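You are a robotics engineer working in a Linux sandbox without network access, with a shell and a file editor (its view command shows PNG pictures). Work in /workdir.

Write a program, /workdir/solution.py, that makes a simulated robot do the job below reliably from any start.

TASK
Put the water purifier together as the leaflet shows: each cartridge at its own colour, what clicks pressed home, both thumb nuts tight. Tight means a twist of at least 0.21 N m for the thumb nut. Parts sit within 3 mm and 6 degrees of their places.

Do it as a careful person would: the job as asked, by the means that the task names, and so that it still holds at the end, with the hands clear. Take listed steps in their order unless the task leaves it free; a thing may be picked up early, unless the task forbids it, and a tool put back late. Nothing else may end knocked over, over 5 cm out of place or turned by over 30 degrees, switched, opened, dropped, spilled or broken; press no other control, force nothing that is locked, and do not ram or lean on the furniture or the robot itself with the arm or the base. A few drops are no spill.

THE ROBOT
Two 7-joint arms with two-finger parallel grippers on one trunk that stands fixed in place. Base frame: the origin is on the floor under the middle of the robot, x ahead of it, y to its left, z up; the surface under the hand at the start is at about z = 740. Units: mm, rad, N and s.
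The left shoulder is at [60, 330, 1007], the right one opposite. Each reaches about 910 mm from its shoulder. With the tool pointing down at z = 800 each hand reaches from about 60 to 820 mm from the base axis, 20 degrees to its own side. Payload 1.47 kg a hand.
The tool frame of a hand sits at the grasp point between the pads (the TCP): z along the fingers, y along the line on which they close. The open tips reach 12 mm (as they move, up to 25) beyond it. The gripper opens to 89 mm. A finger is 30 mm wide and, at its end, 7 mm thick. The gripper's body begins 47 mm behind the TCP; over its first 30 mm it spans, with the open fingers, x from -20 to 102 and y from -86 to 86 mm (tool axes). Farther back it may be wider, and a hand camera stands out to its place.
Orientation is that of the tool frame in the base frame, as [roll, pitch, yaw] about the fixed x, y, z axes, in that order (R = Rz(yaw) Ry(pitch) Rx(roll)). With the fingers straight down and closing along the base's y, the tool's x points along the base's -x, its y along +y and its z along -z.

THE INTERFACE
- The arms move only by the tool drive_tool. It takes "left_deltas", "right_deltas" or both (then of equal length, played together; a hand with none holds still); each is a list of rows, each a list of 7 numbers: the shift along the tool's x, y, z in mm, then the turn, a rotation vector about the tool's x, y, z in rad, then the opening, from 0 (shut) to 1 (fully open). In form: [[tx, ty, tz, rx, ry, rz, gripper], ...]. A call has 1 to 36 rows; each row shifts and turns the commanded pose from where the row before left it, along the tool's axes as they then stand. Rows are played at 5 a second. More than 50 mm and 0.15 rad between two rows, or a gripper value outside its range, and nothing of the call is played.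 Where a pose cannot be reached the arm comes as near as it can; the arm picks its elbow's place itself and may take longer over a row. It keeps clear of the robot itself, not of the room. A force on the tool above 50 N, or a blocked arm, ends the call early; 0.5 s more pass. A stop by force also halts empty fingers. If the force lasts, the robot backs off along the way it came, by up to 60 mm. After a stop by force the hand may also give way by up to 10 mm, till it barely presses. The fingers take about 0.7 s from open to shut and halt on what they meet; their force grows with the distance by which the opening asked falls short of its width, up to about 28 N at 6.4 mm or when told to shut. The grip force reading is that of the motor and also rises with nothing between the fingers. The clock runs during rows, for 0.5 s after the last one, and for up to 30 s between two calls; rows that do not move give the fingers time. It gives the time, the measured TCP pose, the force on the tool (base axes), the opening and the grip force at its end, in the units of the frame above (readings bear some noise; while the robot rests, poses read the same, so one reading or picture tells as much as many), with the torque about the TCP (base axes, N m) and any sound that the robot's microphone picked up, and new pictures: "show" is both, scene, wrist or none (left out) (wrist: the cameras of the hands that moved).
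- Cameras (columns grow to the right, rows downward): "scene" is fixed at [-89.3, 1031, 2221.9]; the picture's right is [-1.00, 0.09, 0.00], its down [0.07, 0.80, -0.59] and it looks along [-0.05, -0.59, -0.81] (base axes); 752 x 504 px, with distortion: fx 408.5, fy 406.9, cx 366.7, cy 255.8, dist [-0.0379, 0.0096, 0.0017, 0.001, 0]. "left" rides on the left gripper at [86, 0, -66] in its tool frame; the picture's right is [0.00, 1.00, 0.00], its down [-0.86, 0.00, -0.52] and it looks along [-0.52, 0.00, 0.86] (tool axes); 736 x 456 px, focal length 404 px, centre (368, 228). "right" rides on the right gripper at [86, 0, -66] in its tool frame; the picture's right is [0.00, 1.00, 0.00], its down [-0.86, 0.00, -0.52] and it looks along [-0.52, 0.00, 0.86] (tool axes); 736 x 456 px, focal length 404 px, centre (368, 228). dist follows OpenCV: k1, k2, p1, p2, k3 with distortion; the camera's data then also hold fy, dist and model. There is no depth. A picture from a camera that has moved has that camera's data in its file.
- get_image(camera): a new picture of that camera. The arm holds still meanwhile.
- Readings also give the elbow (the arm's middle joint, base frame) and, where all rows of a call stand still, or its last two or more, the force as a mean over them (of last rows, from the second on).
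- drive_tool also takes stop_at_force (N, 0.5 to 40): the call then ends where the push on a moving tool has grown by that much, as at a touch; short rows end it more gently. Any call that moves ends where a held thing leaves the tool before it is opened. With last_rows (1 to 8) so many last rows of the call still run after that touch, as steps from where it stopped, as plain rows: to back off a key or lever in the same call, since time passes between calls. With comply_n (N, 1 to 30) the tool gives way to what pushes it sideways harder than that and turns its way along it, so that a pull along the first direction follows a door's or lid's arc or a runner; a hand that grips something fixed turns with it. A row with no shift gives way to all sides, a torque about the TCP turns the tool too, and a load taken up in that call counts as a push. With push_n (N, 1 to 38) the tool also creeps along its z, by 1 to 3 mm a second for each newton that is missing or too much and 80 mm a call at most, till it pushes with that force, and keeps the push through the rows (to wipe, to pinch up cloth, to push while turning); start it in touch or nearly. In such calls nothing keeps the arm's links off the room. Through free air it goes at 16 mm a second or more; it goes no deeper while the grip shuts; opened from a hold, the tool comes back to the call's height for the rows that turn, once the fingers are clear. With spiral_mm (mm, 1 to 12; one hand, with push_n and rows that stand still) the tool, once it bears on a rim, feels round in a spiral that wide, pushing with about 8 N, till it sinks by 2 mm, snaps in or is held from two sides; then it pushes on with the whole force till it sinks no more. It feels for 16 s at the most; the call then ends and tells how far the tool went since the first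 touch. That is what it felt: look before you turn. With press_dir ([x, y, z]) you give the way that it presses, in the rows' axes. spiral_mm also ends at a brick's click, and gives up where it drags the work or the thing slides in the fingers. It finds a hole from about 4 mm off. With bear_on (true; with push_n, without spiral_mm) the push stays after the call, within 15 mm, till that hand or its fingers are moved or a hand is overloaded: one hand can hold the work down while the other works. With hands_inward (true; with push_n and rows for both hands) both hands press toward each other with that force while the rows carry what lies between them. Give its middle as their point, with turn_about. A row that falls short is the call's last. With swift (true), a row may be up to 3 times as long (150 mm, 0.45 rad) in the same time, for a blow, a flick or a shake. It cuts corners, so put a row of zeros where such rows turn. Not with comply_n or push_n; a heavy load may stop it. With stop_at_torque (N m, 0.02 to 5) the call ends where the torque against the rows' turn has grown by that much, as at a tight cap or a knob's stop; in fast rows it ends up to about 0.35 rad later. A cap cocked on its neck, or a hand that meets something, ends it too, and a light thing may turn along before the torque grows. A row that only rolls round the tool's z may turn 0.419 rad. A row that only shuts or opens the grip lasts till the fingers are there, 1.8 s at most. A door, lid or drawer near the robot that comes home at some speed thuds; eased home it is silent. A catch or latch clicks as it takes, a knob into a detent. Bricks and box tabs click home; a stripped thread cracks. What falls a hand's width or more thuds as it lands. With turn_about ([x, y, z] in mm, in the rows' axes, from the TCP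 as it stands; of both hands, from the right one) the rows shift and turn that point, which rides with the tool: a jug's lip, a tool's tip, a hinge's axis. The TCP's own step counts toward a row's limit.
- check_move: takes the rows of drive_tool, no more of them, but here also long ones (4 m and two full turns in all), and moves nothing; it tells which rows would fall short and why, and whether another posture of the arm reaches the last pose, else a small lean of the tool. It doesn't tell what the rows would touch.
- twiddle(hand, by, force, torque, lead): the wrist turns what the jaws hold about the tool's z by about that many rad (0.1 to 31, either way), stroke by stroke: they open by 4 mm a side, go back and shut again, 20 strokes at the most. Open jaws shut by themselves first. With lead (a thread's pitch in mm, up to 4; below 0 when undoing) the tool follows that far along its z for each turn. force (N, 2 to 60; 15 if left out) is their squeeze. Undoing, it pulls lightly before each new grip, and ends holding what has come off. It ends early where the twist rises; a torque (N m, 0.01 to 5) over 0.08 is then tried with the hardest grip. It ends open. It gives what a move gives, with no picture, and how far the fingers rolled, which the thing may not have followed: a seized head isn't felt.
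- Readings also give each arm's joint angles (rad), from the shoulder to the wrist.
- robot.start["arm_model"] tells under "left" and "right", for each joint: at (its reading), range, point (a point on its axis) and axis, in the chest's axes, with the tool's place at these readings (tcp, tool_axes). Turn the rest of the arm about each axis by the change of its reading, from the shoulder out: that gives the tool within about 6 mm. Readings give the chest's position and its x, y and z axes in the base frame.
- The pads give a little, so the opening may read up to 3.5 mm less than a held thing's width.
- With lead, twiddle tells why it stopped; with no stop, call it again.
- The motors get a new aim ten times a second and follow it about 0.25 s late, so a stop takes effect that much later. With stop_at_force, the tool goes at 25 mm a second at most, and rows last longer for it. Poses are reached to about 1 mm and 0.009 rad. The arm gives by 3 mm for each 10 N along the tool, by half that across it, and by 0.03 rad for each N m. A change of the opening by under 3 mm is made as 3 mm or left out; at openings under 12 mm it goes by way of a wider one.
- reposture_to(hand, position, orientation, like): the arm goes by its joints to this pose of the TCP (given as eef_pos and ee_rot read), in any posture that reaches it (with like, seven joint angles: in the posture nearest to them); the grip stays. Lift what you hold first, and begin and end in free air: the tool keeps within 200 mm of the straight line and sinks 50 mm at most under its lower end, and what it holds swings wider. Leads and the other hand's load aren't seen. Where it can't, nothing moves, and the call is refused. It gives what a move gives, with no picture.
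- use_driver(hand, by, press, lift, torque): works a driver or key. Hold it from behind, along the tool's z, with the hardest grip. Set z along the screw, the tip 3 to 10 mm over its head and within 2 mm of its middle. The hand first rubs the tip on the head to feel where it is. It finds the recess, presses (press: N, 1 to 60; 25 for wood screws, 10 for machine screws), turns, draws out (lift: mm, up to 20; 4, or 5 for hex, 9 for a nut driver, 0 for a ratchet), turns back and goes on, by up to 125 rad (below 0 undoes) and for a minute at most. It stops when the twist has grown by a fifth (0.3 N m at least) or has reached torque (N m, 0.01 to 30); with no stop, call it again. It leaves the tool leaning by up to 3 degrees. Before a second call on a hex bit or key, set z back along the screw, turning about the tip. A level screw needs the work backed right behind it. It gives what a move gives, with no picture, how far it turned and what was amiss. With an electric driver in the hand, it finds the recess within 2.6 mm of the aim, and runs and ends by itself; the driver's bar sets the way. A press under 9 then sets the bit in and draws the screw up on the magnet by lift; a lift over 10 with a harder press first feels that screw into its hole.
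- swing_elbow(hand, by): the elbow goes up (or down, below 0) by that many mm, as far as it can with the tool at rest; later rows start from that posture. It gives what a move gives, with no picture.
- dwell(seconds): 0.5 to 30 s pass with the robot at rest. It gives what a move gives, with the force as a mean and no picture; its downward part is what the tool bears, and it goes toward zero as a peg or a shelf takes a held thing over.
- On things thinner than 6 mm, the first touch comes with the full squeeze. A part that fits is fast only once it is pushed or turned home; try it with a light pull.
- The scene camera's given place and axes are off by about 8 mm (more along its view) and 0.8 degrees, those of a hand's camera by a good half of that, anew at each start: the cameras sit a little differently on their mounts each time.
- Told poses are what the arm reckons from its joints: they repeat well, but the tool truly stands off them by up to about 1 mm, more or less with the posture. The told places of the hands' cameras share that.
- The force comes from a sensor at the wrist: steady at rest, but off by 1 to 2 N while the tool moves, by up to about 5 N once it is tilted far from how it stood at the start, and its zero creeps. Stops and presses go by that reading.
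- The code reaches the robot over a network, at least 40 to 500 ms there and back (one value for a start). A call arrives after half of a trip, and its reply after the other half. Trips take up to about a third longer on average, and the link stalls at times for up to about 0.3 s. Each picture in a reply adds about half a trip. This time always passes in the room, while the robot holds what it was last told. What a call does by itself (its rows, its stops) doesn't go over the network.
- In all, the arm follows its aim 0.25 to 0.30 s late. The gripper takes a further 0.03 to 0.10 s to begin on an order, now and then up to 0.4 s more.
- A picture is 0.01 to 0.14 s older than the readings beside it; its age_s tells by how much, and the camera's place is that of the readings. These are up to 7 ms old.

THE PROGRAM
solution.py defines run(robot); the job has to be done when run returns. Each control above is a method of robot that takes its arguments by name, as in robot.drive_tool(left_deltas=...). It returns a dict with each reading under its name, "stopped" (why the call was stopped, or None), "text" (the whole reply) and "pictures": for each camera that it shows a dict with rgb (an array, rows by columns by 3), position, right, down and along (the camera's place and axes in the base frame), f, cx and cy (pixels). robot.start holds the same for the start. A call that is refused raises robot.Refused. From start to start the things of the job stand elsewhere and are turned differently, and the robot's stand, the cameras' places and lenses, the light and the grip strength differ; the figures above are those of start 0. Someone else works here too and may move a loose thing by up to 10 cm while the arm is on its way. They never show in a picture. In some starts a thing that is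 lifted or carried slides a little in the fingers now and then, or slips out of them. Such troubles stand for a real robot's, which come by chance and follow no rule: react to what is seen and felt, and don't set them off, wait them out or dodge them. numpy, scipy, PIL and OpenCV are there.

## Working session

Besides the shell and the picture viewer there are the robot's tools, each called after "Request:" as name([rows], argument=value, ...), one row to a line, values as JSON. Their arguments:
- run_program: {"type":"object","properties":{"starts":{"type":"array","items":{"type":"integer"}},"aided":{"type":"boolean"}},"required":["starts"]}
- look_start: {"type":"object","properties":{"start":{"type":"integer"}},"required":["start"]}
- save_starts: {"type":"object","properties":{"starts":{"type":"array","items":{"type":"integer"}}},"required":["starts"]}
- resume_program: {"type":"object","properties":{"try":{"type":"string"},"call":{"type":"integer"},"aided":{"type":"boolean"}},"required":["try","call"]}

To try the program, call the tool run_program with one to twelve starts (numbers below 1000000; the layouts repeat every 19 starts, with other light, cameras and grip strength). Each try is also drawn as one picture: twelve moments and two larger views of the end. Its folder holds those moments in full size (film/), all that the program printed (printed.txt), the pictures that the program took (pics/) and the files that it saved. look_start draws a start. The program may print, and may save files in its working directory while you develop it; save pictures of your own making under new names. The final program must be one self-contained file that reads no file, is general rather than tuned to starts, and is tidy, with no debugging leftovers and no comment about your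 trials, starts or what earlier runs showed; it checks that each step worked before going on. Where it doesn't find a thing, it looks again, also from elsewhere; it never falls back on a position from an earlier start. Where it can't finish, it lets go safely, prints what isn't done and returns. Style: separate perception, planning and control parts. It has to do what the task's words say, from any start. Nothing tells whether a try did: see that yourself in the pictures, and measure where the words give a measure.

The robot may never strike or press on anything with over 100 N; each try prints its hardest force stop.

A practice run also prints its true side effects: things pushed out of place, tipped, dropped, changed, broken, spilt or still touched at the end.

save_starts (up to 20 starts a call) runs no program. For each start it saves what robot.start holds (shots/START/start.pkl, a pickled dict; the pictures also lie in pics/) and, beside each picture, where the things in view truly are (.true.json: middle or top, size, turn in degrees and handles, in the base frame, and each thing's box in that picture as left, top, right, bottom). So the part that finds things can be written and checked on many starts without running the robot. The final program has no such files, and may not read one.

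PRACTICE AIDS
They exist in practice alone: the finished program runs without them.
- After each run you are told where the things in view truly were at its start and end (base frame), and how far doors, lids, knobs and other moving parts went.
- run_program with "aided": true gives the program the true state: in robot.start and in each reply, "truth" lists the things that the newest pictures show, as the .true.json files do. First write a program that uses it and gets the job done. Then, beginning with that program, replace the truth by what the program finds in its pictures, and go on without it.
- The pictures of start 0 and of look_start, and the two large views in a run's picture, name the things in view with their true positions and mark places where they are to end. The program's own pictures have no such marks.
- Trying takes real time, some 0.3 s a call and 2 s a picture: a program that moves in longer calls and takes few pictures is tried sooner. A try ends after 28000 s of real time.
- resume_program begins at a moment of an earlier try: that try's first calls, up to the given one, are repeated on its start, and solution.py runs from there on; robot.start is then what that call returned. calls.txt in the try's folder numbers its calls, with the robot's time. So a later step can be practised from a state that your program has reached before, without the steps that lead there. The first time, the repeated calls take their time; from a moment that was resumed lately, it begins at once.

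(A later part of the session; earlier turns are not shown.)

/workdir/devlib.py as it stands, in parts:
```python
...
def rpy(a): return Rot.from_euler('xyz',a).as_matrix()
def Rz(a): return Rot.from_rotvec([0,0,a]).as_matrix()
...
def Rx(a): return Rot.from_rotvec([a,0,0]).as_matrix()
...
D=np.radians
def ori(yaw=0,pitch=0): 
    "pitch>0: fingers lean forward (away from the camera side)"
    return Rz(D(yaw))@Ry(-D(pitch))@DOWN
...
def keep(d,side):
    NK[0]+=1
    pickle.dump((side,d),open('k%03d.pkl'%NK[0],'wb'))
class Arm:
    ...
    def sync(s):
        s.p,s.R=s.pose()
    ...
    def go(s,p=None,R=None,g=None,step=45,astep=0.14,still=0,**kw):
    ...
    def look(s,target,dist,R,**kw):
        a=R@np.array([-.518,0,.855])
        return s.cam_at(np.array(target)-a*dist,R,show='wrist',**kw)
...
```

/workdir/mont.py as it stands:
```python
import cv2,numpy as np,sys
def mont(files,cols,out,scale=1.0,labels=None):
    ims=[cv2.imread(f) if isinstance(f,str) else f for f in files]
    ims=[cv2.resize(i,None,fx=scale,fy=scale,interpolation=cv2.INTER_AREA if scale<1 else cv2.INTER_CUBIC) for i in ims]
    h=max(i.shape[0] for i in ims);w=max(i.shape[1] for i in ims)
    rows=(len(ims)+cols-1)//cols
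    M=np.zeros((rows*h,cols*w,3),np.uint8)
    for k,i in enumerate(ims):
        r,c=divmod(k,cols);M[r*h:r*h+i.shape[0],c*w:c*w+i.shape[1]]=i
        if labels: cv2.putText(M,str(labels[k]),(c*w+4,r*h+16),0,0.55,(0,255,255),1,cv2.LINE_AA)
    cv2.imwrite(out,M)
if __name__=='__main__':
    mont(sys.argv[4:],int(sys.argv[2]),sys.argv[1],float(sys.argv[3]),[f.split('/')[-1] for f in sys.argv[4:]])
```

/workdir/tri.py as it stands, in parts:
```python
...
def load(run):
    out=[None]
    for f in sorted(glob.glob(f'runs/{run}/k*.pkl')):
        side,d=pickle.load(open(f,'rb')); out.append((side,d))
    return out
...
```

View /workdir/v/a.png

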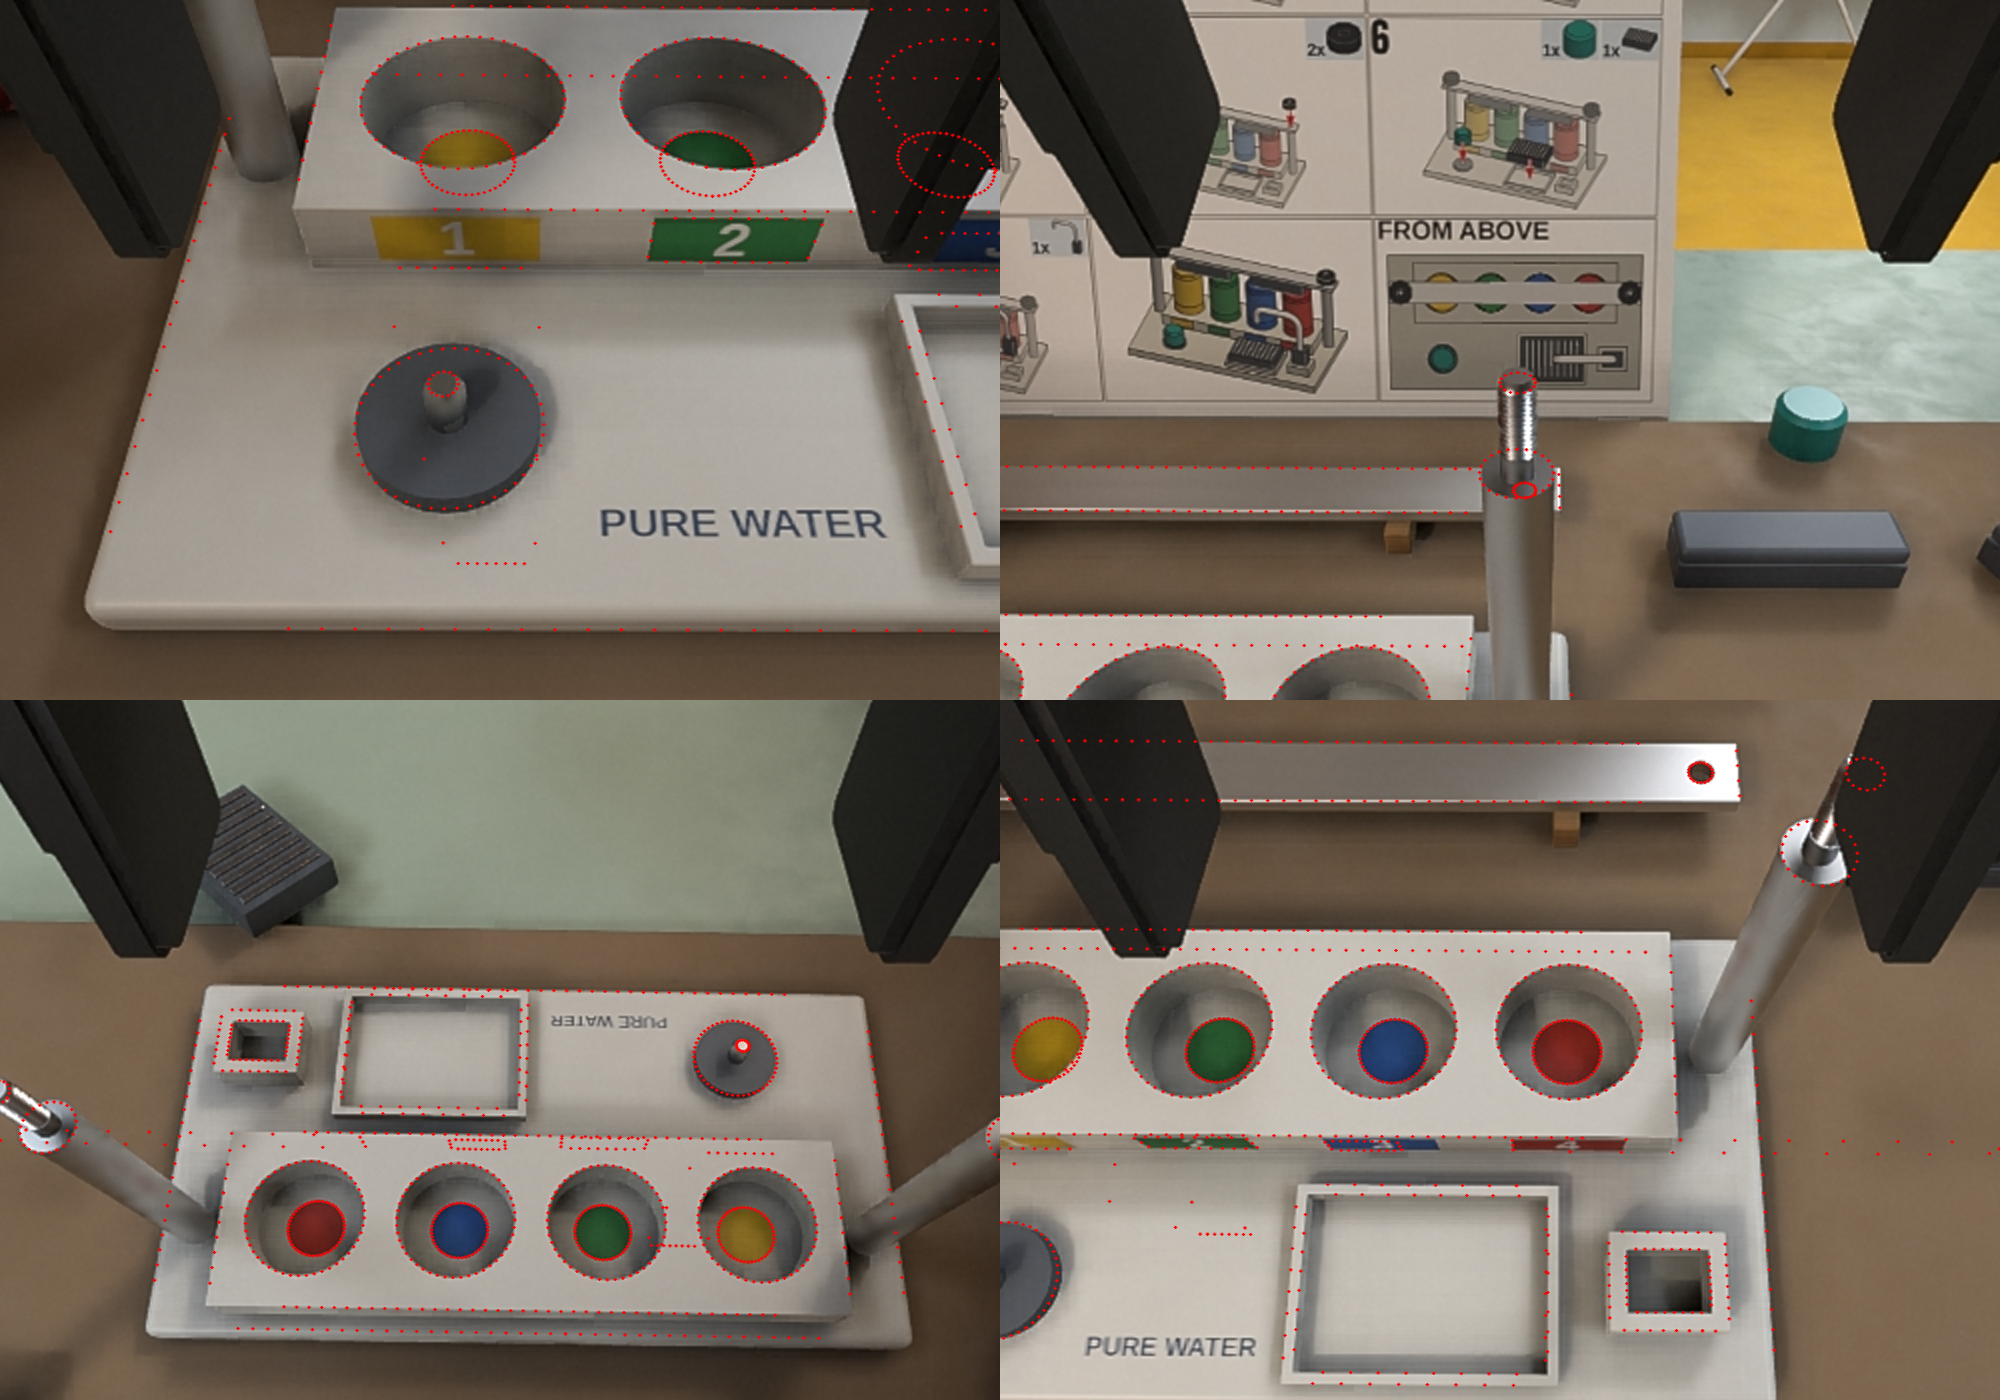

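```bash
cd /workdir; cat > solution.py <<'E'
import sys; sys.path.insert(0,'/workdir')
from devlib import *
def run(robot):
    L=Arm(robot,'left');R=Arm(robot,'right')
    R.go([400,-250,1100])
    L.go([420,200,1000],ori(30,0))
    o=Rx(D(-90))@ori(90,0)      # fingers along -y, camera below?
    o=np.array([[0,0,1.],[-1,0,0],[0,-1,0]]).T   # x up, y=-X, z=-Y
    print(np.linalg.det(o))
    if np.linalg.det(o)<0: o[:,1]*=-1
    r=robot.reposture_to(hand='left',position=[430,-20,880],orientation=list(Rot.from_matrix(o).as_euler('xyz')));print(r['text'])
    L.last=r;L.sync()
    R.look([430,20,880],330,ori(-20,-20))
    for g in (0.55,0.3,0):
        L.go(g=g,still=3)
        R.go(show='wrist')
    L.go(g=.55,R=L.R@Rz(D(90)),still=2)
    R.go(show='wrist')
    L.go(g=.55,R=L.R@Rz(D(90)),still=2)
    R.go(show='wrist')
    L.go(g=1,still=3)
    R.go(show='wrist')
    L.go(g=.3,still=3)
    R.go(show='wrist')
E

```

```text
(no output)
```

Request:
run_program(starts=[0])

```text
start 0: the program ran to its end; ended at 31 s after 18 calls; force stops 0; side effects: none; picture: runs/005_start0/film.png
truly, at the start (base frame, mm): clamp bar middle [755.0, -85.0, 764.0], turned -90.0 degrees; drip grid middle [452.0, -231.0, 756.0], turned 46.0 degrees; sediment cartridge middle [695.0, 235.0, 799.0], turned -90.0 degrees; carbon cartridge middle [604.0, 193.0, 772.0], turned 149.0 degrees; membrane cartridge middle [579.0, 293.0, 772.0], turned 129.0 degrees; mineral cartridge middle [681.0, 161.0, 772.0], turned 18.0 degrees; link piece middle [730.0, -325.0, 759.0], turned -90.0 degrees; link piece middle [738.0, -448.0, 759.0], turned -69.0 degrees; thumb nut middle [529.0, 214.0, 756.0], turned 177.0 degrees; thumb nut middle [505.0, 275.0, 756.0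], turned -150.0 degrees; spout middle [605.0, -400.0, 801.0], turned -90.0 degrees; flow knob middle [808.0, -354.0, 760.0], turned -62.0 degrees; blue shorts middle [620.0, 441.0, 777.0], its own corners (two of the hem, then the upper outer ends) [[609.0, 396.0, 745.0], [739.0, 405.0, 745.0], [738.0, 509.0, 750.0], [589.0, 535.0, 746.0]], the middle of its top edge [695.0, 462.0, 745.0], 18% lying open; purifier base middle [608.0, -85.0, 823.0], turned -90.0 degrees; washing basket middle [640.0, 448.0, 780.0], turned 0.0 degrees
truly, at the end (base frame, mm): clamp bar middle [755.0, -85.0, 764.0], turned -90.0 degrees; drip grid middle [452.0, -231.0, 756.0], turned 46.0 degrees; sediment cartridge middle [695.0, 235.0, 799.0], turned -90.0 degrees; carbon cartridge middle [604.0, 193.0, 772.0], turned 149.0 degrees; membrane cartridge middle [579.0, 293.0, 772.0], turned 129.0 degrees; mineral cartridge middle [681.0, 161.0, 772.0], turned 18.0 degrees; link piece middle [730.0, -325.0, 759.0], turned -90.0 degrees; thumb nut middle [529.0, 214.0, 756.0], turned 177.0 degrees; thumb nut middle [505.0, 275.0, 756.0], turned -150.0 degrees; flow knob middle [808.0, -354.0, 760.0], turned -62.0 degrees; purifier base middle [608.0, -85.0, 823.0], turned -90.0 degrees; brown purifier board middle [655.0, -85.0, 751.0], turned -90.0 degrees
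.3, -1.2] w 49.2 None t 21.1 q [2.042, -1.859, -1.927, 2.456, -0.517, 0.162, -3.081]
right go [ 424.5   22.  1112.2] err [-0.6  0.3  0.1] [-0.002 -0.002  0.004] F [0.1, 0.2, -0.3] w 88.8 None t 22.2 q [0.949, 0.311, -0.428, 1.251, 0.401, 1.82, -2.213]
left go [430.  -20.  879.7] err [-0.9  0.   1.4] [1.000e-03 1.347e+00 8.000e-03] F [0.3, 1.2, -1.4] w 49.2 stopped in row 4 (left hand): the arm was blocked (forearm on something outside); the commanded pose is now the measured one t 23.8 q [2.012, -1.946, -1.95, 2.431, -0.805, 0.213, -3.081]
t: 23.8
left_eef_pos: [429.1, -20.0, 881.1]
left_ee_rot: [-1.576, 0.223, -3.136]
left_contact_force: [0.3, 1.2, -1.4]
left_wrist_torque: [-0.22, 0.03, -0.07]
left_gripper_width: 49.2
left_grip_force: 0.0
left_joint angles: [2.012, -1.946, -1.95, 2.431, -0.805, 0.213, -3.081]
left_elbow: [218.1, 549.0, 880.9]
left hand out of reach, approached as far as the arm can: row 3 (row 3: joint 2, 7 at its end (1 is at the shoulder); short by 2.0 mm and 0.07 rad)
right_eef_pos: [423.8, 21.9, 1112.2]
right_ee_rot: [-3.14, -0.346, 2.796]
right_contact_force: [0.1, 0.0, 0.0]
right_wrist_torque: [-0.01, 0.01, 0.0]
right_gripper_width: 88.8
right_grip_force: 0.0
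right_joint angles: [0.949, 0.311, -0.428, 1.251, 0.401, 1.82, -2.213]
right_elbow: [155.9, -232.8, 1271.0]
left joints allow a turn about the tool's z of: [0.0, -6.283]
the left forearm leant on something, up to 25 N
chest position: [-0.1, -0.1, 1007.0]
chest axes: [[1.0, 0.0, 0.0], [0.0, 1.0, 0.0002], [0.0, -0.0002, 1.0]]
stops so far: 1
stopped in row 4 (left hand): the arm was blocked (forearm on something outside); the commanded pose is now the measured one
right go [ 424.5   22.  1112.2] err [-0.8 -0.1  0. ] [-0.002 -0.002  0.004] F [0.0, 0.1, -0.1] w 88.8 None t 24.8 q [0.949, 0.311, -0.428, 1.251, 0.401, 1.82, -2.213]
left go [429.1 -20.  881.1] err [-0.2 -0.2 -0.2] [ 0.002 -0.002  0.   ] F [0.2, 1.2, -1.4] w 88.8 None t 27.0 q [2.014, -1.946, -1.951, 2.431, -0.808, 0.211, -3.081]
right go [ 424.5   22.  1112.2] err [-0.8 -0.   0. ] [-0.002 -0.002  0.004] F [-0.2, 0.1, -0.1] w 88.8 None t 28.0 q [0.949, 0.311, -0.428, 1.251, 0.401, 1.82, -2.213]
left go [429.1 -20.  881.1] err [ 0.3 -0.3 -0.8] [0.004 0.003 0.001] F [0.3, 1.2, -1.5] w 26.8 None t 30.1 q [2.014, -1.944, -1.951, 2.431, -0.805, 0.209, -3.077]
right go [ 424.5   22.  1112.2] err [-0.7  0.1  0. ] [-0.002 -0.002  0.004] F [0.0, 0.0, -0.1] w 88.8 None t 31.2 q [0.949, 0.311, -0.428, 1.251, 0.401, 1.82, -2.213]
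```

```bash
cd /workdir; cat > show.py <<'E'
from mont import *
import glob,pickle,sys
def show(run,ks,cols=2,scale=1,out='v/a.png',crop=None):
    ims=[]
    for k in ks:
        side,d=pickle.load(open(glob.glob(f'runs/{run}*/k{k:03d}.pkl')[0],'rb')); im=cv2.rotate(d['pictures'][side]['rgb'][...,::-1].copy(),cv2.ROTATE_180)
        if crop: im=im[crop[1]:crop[3],crop[0]:crop[2]]
        ims.append(im)
    mont(ims,cols,out,scale,ks)
E
python3 -c "
from show import *
show('005',[1,2,3,4,5,6])"; grep -A12 -m1 '^t:' runs/005_start0/printed.txt | head -12; grep 'left go' runs/005_start0/printed.txt
```

```text
t: 5.8
left_eef_pos: [430.0, -20.0, 879.7]
left_ee_rot: [0.438, -1.569, 1.133]
left_contact_force: [-0.1, 1.2, -1.4]
left_wrist_torque: [-0.21, 0.04, -0.02]
left_gripper_width: 88.8
left_grip_force: 0.0
left_joint angles: [2.18, -1.395, -1.801, 2.391, 1.026, 0.326, -2.665]
left_elbow: [268.1, 539.2, 1047.1]
right_eef_pos: [399.9, -249.9, 1099.9]
right_ee_rot: [3.142, -0.002, 3.14]
right_contact_force: [-0.1, 0.1, 0.0]
left go [ 420.  200. 1000.] err [0.4 0.6 0.3] [-0.    -0.003 -0.002] F [-0.1, 0.1, -0.2] w 88.8 None t 3.0 q [0.585, -0.321, -0.213, 2.264, -0.073, 1.19, -2.21]
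left go [430.  -20.  879.7] err [0.2 0.  0.1] [ 0.002 -0.001 -0.   ] F [0.2, 1.3, -1.6] w 48.8 None t 10.2 q [2.182, -1.393, -1.801, 2.391, 1.026, 0.325, -2.663]
left go [430.  -20.  879.7] err [0.2 0.  0.1] [ 0.002 -0.001 -0.002] F [0.2, 1.2, -1.7] w 26.8 None t 13.2 q [2.182, -1.393, -1.801, 2.391, 1.026, 0.325, -2.663]
left go [430.  -20.  879.7] err [0.2 0.  0.1] [ 0.001 -0.001 -0.002] F [0.2, 1.2, -1.5] w 0.0 None t 16.2 q [2.182, -1.393, -1.801, 2.391, 1.026, 0.325, -2.663]
left go [430.  -20.  879.7] err [ 0.  -0.2  0.1] [ 0.003 -0.003  0.001] F [0.4, 1.3, -1.2] w 49.2 None t 21.1 q [2.042, -1.859, -1.927, 2.456, -0.517, 0.162, -3.081]
left go [430.  -20.  879.7] err [-0.9  0.   1.4] [1.000e-03 1.347e+00 8.000e-03] F [0.3, 1.2, -1.4] w 49.2 stopped in row 4 (left hand): the arm was blocked (forearm on something outside); the commanded pose is now the measured one t 23.8 q [2.012, -1.946, -1.95, 2.431, -0.805, 0.213, -3.081]
left go [429.1 -20.  881.1] err [-0.2 -0.2 -0.2] [ 0.002 -0.002  0.   ] F [0.2, 1.2, -1.4] w 88.8 None t 27.0 q [2.014, -1.946, -1.951, 2.431, -0.808, 0.211, -3.081]
left go [429.1 -20.  881.1] err [ 0.3 -0.3 -0.8] [0.004 0.003 0.001] F [0.3, 1.2, -1.5] w 26.8 None t 30.1 q [2.014, -1.944, -1.951, 2.431, -0.805, 0.209, -3.077]
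```

View /workdir/v/a.png

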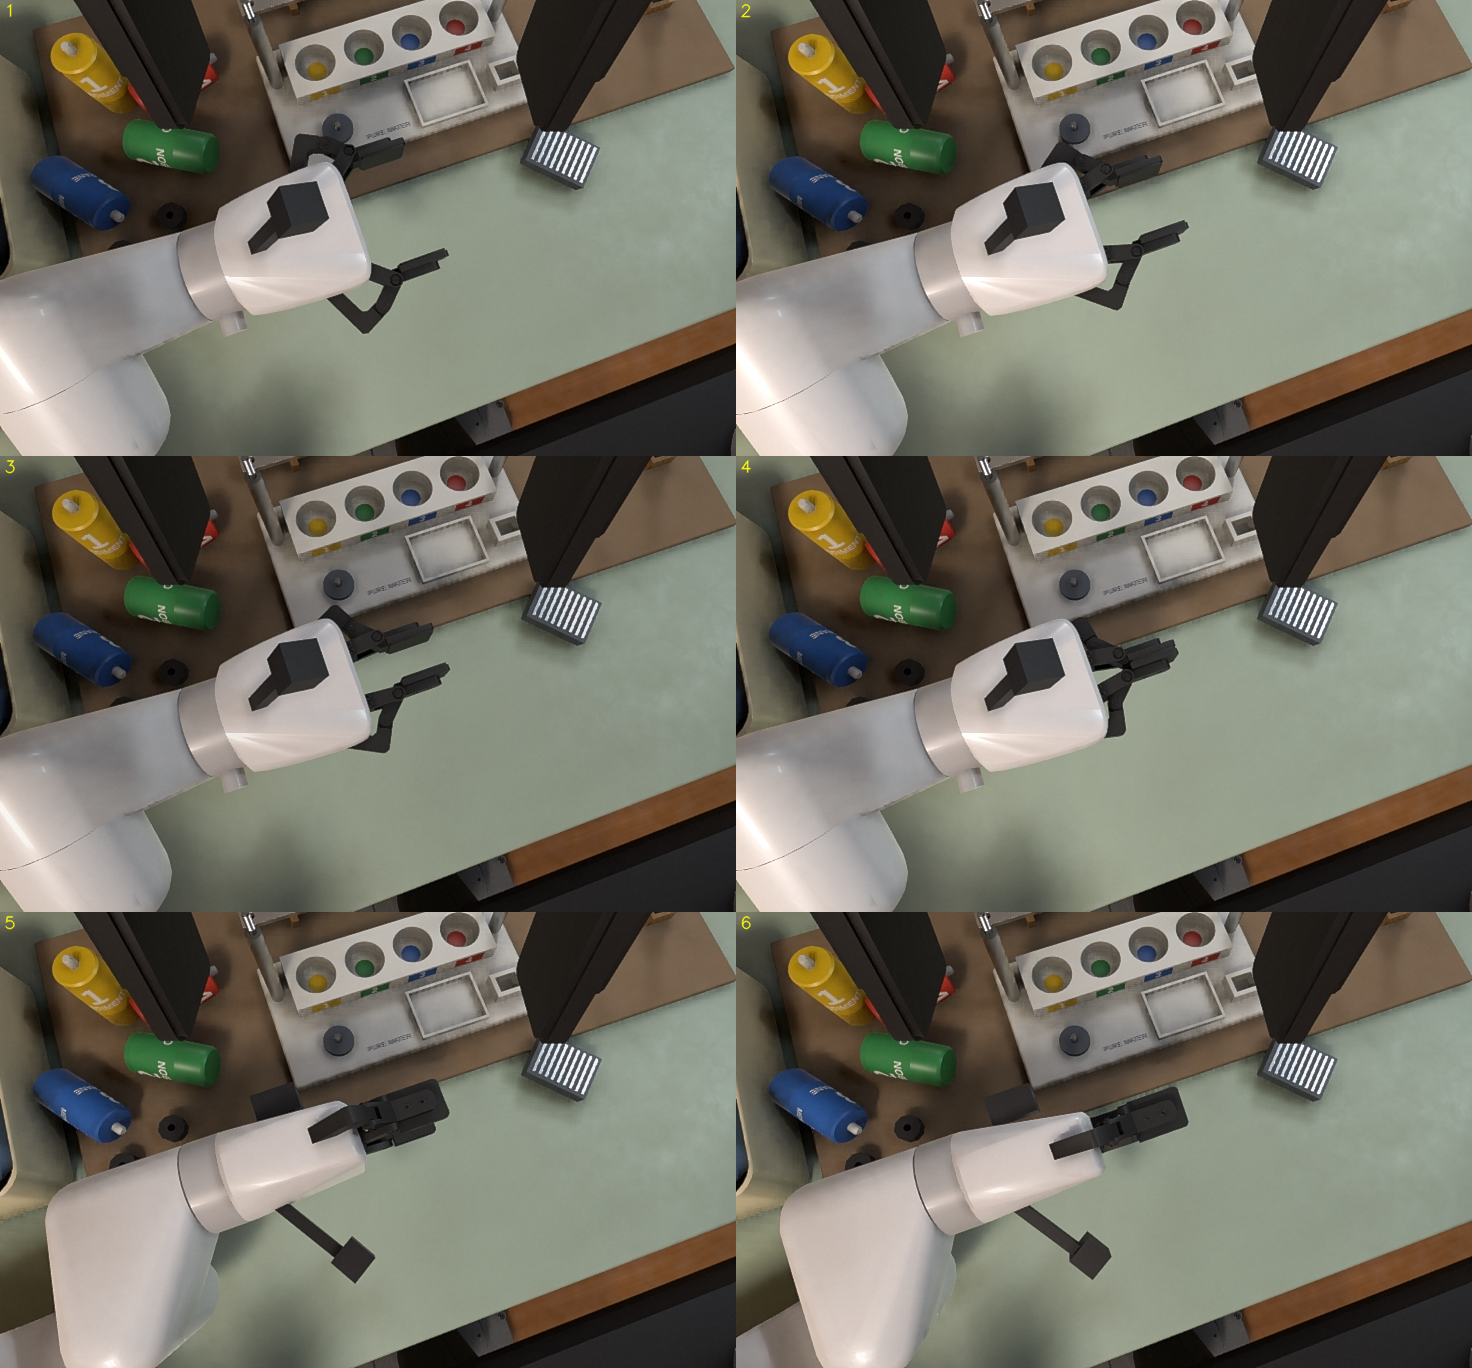

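```bash
cd /workdir; cat > rect.py <<'E'
import numpy as np,cv2
from tri import load
from devlib import rpy
from mont import mont
from scipy.spatial.transform import Rotation as Rot
K=load('005_start0');c=np.array([-.37,.85,-1.87,.0196,-.0028,-.0081])
def proj(P,X):
    Rc=np.stack([P['right'],P['down'],P['along']],1)
    q=(X-P['position']-Rc@c[:3])@(Rc@Rot.from_rotvec(c[3:]).as_matrix())
    return np.array([368,228])+P['f']*q[...,:2]/q[...,2:]
ims=[];S=4
for k,ax,off in((1,1,8),(2,1,8),(3,1,8),(6,0,-30)):
    d=K[k][1];R=rpy(d['left_ee_rot']);p=np.array(d['left_eef_pos'])
    a,z=np.meshgrid(np.arange(-110,110,1/S),np.arange(-160,40,1/S))
    T=np.zeros(a.shape+(3,));T[...,ax]=a;T[...,2]=z;T[...,1-ax]=abs(off)*np.sign(R[2,1-ax])
    uv=proj(d['pictures']['right'],T@R.T+p).astype(np.float32)
    im=cv2.remap(d['pictures']['right']['rgb'][...,::-1].copy(),uv[...,0],uv[...,1],cv2.INTER_CUBIC)
    im=(255*(im/255)**.6).astype(np.uint8)
    for v in range(-100,101,20): cv2.line(im,((v+110)*S,0),((v+110)*S,800),(0,0,255),1);cv2.putText(im,str(v),((v+110)*S+2,790),0,.45,(0,0,0))
    for v in range(-160,41,20): cv2.line(im,(0,(v+160)*S),(880,(v+160)*S),(0,0,255),1);cv2.putText(im,str(v),(2,(v+160)*S-2),0,.45,(0,0,0))
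    ims.append(im)
mont(ims,2,'v/a.png')
E
python3 rect.py
```

```text
(no output)
```

View /workdir/v/a.png

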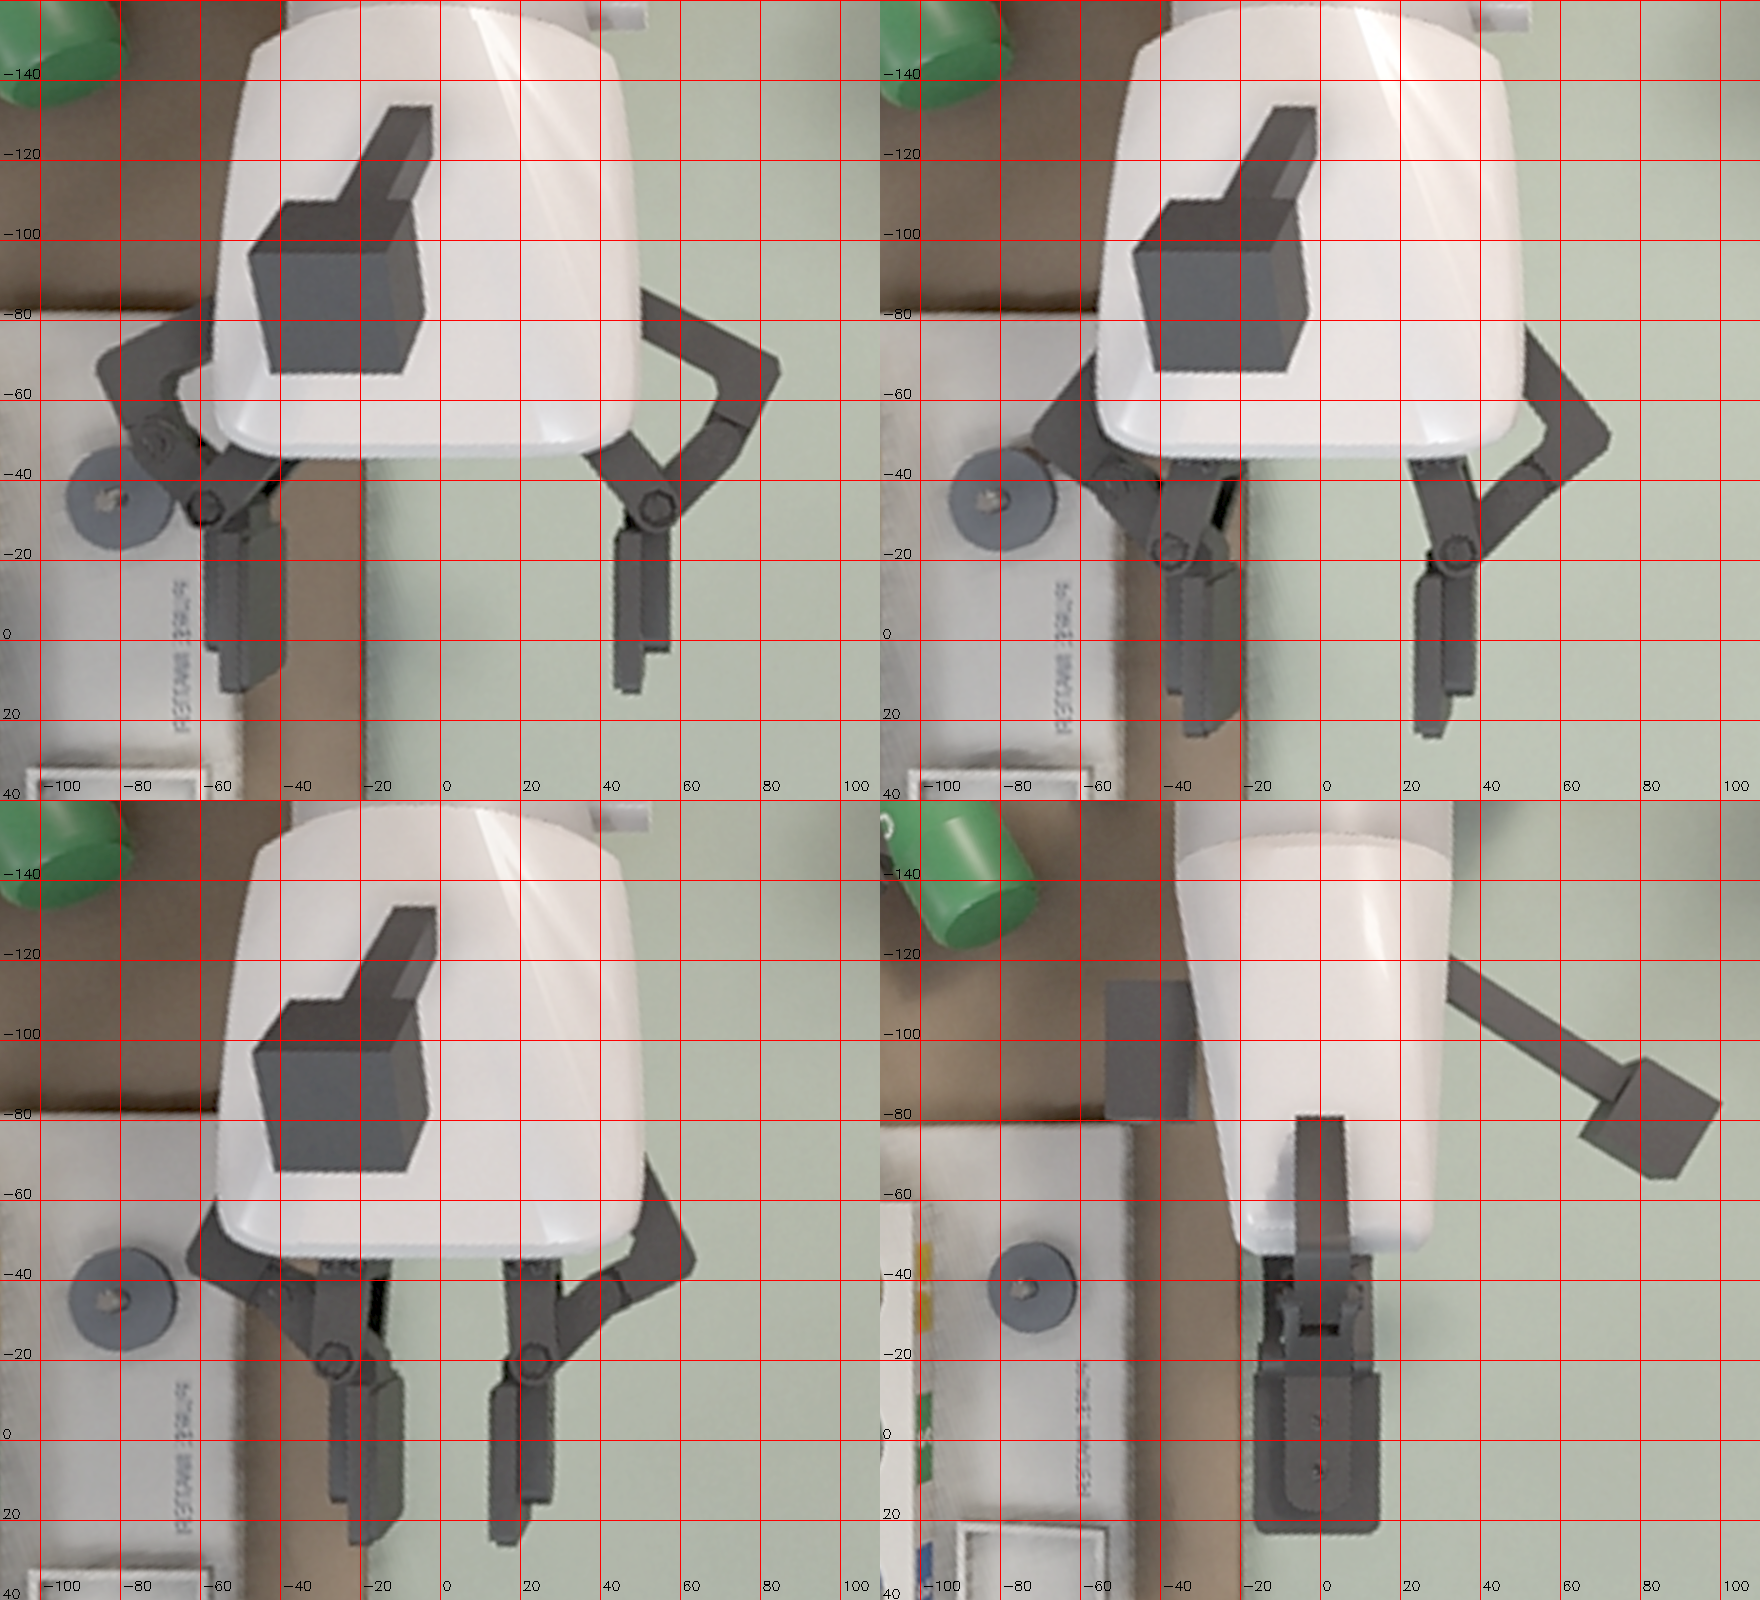

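```bash
cd /workdir; cat >> devlib.py <<'E'
SKIP=('left_','right_','chest','t:','pictures')
def brief(d,side,tag=''):
    extra=[l for l in d['text'].split('\n') if not l.startswith(SKIP) and 'joints allow' not in l]
    print(tag,'t',d['t'],'p',d[side+'_eef_pos'],d[side+'_ee_rot'],'F',d[side+'_contact_force'],'T',d[side+'_wrist_torque'],'w',d[side+'_gripper_width'],d[side+'_grip_force'],extra)
class Hand(Arm):
    def go(s,p=None,R=None,g=None,step=45,astep=0.14,still=0,tag='',**kw):
        s.sync()
        p=s.p if p is None else np.array(p,float);R=s.R if R is None else R
        if g is not None: s.g=g
        rows=s.rows(s.p,s.R,p,R,s.g,step,astep)+[[0,0,0,0,0,0,s.g]]*still
        return s.play(rows,tag or 'go%s'%np.round(p,1),**kw)
    def play(s,rows,tag='',**kw):
        for i in range(0,len(rows),36):
            s.last=s.r.drive_tool(**{s.side+'_deltas':rows[i:i+36]},**kw)
            if s.last['stopped']: break
        s.sync();brief(s.last,s.side,tag)
        if s.last.get('pictures'): keep(s.last,s.side)
        return s.last
    def fine(s,p,R=None,n=2,**kw):
        R=s.R if R is None else R
        for i in range(n): s.go(p,R,still=1,**(kw if i==n-1 else {}))
    def grip(s,w,**kw):
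        s.g=w/89;return s.play([[0,0,0,0,0,0,s.g]],'grip',**kw)
    def up(s,dz,**kw): s.sync();return s.go(s.p+[0,0,dz],**kw)
    def hold(s,n=3,**kw): return s.play([[0,0,0,0,0,0,s.g]]*n,'hold',**kw)
    def call(s,name,**kw):
        s.last=getattr(s.r,name)(**kw);s.sync();brief(s.last,s.side,name);return s.last
def tr(d,*names):
    for t in d.get('truth',[]):
        if any(n in t['name'] for n in names): print('   TRUE',t['name'],t['centre'],t.get('yaw'),t.get('tilt'))
E
cat > solution.py <<'E'
import sys; sys.path.insert(0,'/workdir')
from devlib import *
def run(robot):
    L=Hand(robot,'left');R=Hand(robot,'right')
    R.go([400,-400,1050])
    o=ori(90,0)
    L.go([600,335,950],o)
    L.fine([695,335,900],o,g=.8,show='wrist')
    L.go([695,335,828],o)
    L.grip(0,show='wrist')
    L.up(100,show='wrist')
    L.go([645,105,930],o)
    L.fine([645,105,866],o,n=3,show='wrist')
    L.go([645,105,836],o,step=3,stop_at_force=6)
    L.hold(3,show='wrist');tr(L.last,'sedi','base')
    L.hold(5,push_n=25,spiral_mm=3)
    L.hold(3,show='wrist');tr(L.last,'sedi','base')
    L.up(3,step=1,stop_at_force=5)
    L.grip(65);L.up(60,show='wrist');tr(L.last,'sedi','base')
    # green, 2 mm off
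    L.go([620,200,950],o)
    L.fine([605,250,900],o,g=.8)
    L.go([605,250,828],o)
    L.grip(0)
    L.up(150)
    L.go([645,45,960],o)
    L.fine([647,45,866],o,n=3,show='wrist')
    L.go([647,45,836],o,step=3,stop_at_force=6)
    L.hold(3,show='wrist');tr(L.last,'carbon','base')
    L.hold(5,push_n=25,spiral_mm=3)
    L.hold(3,show='wrist');tr(L.last,'carbon','base')
    L.grip(65);L.up(60,show='wrist');tr(L.last,'carbon','base')
E

```

```text
(no output)
```

Request:
run_program(starts=[9], aided=true)

```text
start 9: the program ran to its end; ended at 73 s after 34 calls; force stops 0; side effects: none; picture: runs/006_start9/film.png
truly, at the start (base frame, mm): clamp bar middle [755.0, 15.0, 764.0], turned -90.0 degrees; drip grid middle [493.0, -313.0, 759.0], turned 20.0 degrees; sediment cartridge middle [695.0, 335.0, 799.0], turned -90.0 degrees; carbon cartridge middle [605.0, 250.0, 799.0], turned -90.0 degrees; membrane cartridge middle [593.0, 366.0, 772.0], turned -5.0 degrees; mineral cartridge middle [695.0, 250.0, 799.0], turned -90.0 degrees; link piece middle [766.0, -226.0, 759.0], turned -179.0 degrees; link piece middle [760.0, -401.0, 757.0], turned -17.0 degrees; thumb nut middle [548.0, 220.0, 756.0], turned -162.0 degrees; thumb nut middle [401.0, 355.0, 747.0], turned 27.0 degrees; spout middle [605.0, -300.0, 800.0], turned -90.0 degrees; flow knob middle [760.0, -318.0, 760.0], turned -127.0 degrees; purifier base middle [609.0, 15.0, 823.0], turned -90.0 degrees; brown purifier board middle [655.0, 15.0, 751.0], turned -90.0 degrees
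truly, at the end (base frame, mm): clamp bar middle [755.0, 15.0, 764.0], turned -90.0 degrees; drip grid middle [493.0, -313.0, 759.0], turned 20.0 degrees; sediment cartridge middle [640.0, 173.0, 789.0], turned -111.0 degrees; carbon cartridge middle [653.0, 50.0, 802.0], turned -178.0 degrees; membrane cartridge middle [592.0, 366.0, 772.0], turned -5.0 degrees; mineral cartridge middle [694.0, 251.0, 799.0], turned -90.0 degrees; link piece middle [766.0, -226.0, 759.0], turned -179.0 degrees; link piece middle [760.0, -401.0, 757.0], turned -17.0 degrees; thumb nut middle [548.0, 220.0, 756.0], turned -162.0 degrees; thumb nut middle [401.0, 355.0, 747.0], turned 27.0 degrees; spout middle [605.0, -298.0, 800.0], turned -90.0 degrees; flow knob middle [760.0, -318.0, 760.0], turned -127.0 degrees; purifier base middle [589.0, 10.0, 823.0], turned -84.0 degrees; brown purifier board middle [655.0, 15.0, 751.0], turned -90.0 degrees; purifier leaflet middle [928.0, 15.0, 873.0], turned -90.0 degrees
 249.7, 900.8] [-3.141, 0.003, -1.571] F [-0.5, 0.0, 0.0] T [-0.02, -0.08, 0.0] w 64.4 0.1 []
go[605. 250. 900.] t 40.9 p [604.9, 249.6, 900.0] [-3.141, 0.005, -1.571] F [-0.2, 0.0, 0.4] T [-0.02, -0.03, -0.01] w 71.8 0.1 []
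go[605. 250. 828.] t 42.1 p [605.5, 252.2, 828.4] [3.14, -0.009, -1.569] F [1.1, 2.0, 0.9] T [-0.23, 0.06, 0.12] w 71.8 0.0 []
grip t 44.0 p [604.7, 251.9, 828.4] [-3.141, -0.01, -1.563] F [0.3, 2.3, 0.8] T [-0.27, 0.01, 0.05] w 46.0 28.2 []
go[604.7 251.9 978.4] t 45.6 p [605.4, 249.7, 977.6] [3.138, -0.005, -1.571] F [0.6, 0.2, -1.9] T [-0.04, 0.1, 0.0] w 46.0 27.2 []
go[645.  45. 960.] t 47.3 p [645.8, 45.4, 959.8] [3.14, -0.002, -1.569] F [0.0, 0.9, -0.4] T [-0.13, -0.02, 0.0] w 46.0 27.7 []
go[647.  45. 866.] t 48.9 p [646.7, 45.1, 865.7] [-3.14, 0.005, -1.57] F [0.2, 0.1, -1.6] T [-0.04, 0.04, 0.0] w 46.0 28.0 []
go[647.  45. 866.] t 50.0 p [646.5, 44.2, 866.4] [-3.142, -0.004, -1.569] F [0.0, -0.1, -1.4] T [-0.01, 0.01, 0.0] w 46.0 27.7 []
go[647.  45. 866.] t 51.2 p [647.2, 45.2, 866.0] [-3.14, 0.005, -1.571] F [0.2, -0.3, -1.4] T [0.03, 0.03, -0.01] w 46.0 28.2 []
go[647.  45. 836.] t 53.4 p [647.7, 44.4, 855.1] [-3.138, 0.005, -1.574] F [0.0, 0.0, -1.2] T [-0.04, 0.01, 0.01] w 46.0 27.7 ["stopped in row 7 (left hand): the force on the tool changed by as much as was asked; the commanded pose now lies on the row's line, as far along as the tool got"]
hold t 54.8 p [647.8, 44.6, 855.6] [-3.14, -0.003, -1.572] F [-0.2, -0.1, -1.4] T [-0.01, -0.03, 0.0] w 46.0 27.6 []
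   TRUE carbon cartridge [648.0, 49.0, 829.0] -91.0 45
   TRUE purifier base [589.0, 10.0, 823.0] -84.0 0
hold t 68.6 p [651.7, 42.7, 822.8] [3.122, 0.054, -1.526] F [-0.4, -0.3, 2.5] T [0.11, 0.04, 0.01] w 46.0 27.9 ['the left tool went since the first touch: [3.9, -1.8, -32.3]', 'stopped in row 5 (left hand): it sank and bears again, or is held from two sides; the commanded pose is now the measured one']
hold t 70.0 p [652.0, 42.2, 822.9] [3.124, 0.054, -1.527] F [0.5, -0.1, 0.1] T [0.04, -0.02, -0.02] w 46.0 27.7 []
   TRUE carbon cartridge [651.0, 50.0, 802.0] -177.0 90
   TRUE purifier base [589.0, 10.0, 823.0] -84.0 0
grip t 71.2 p [651.8, 42.1, 822.8] [3.124, 0.054, -1.527] F [0.1, 0.0, 0.1] T [-0.01, 0.02, 0.0] w 65.1 0.0 []
go[651.8  42.1 882.8] t 72.3 p [651.3, 42.6, 882.6] [3.124, 0.055, -1.527] F [-0.1, 0.2, -0.1] T [-0.02, 0.0, -0.01] w 65.1 0.1 []
   TRUE carbon cartridge [653.0, 50.0, 802.0] -178.0 90
   TRUE purifier base [589.0, 10.0, 823.0] -84.0 0
```

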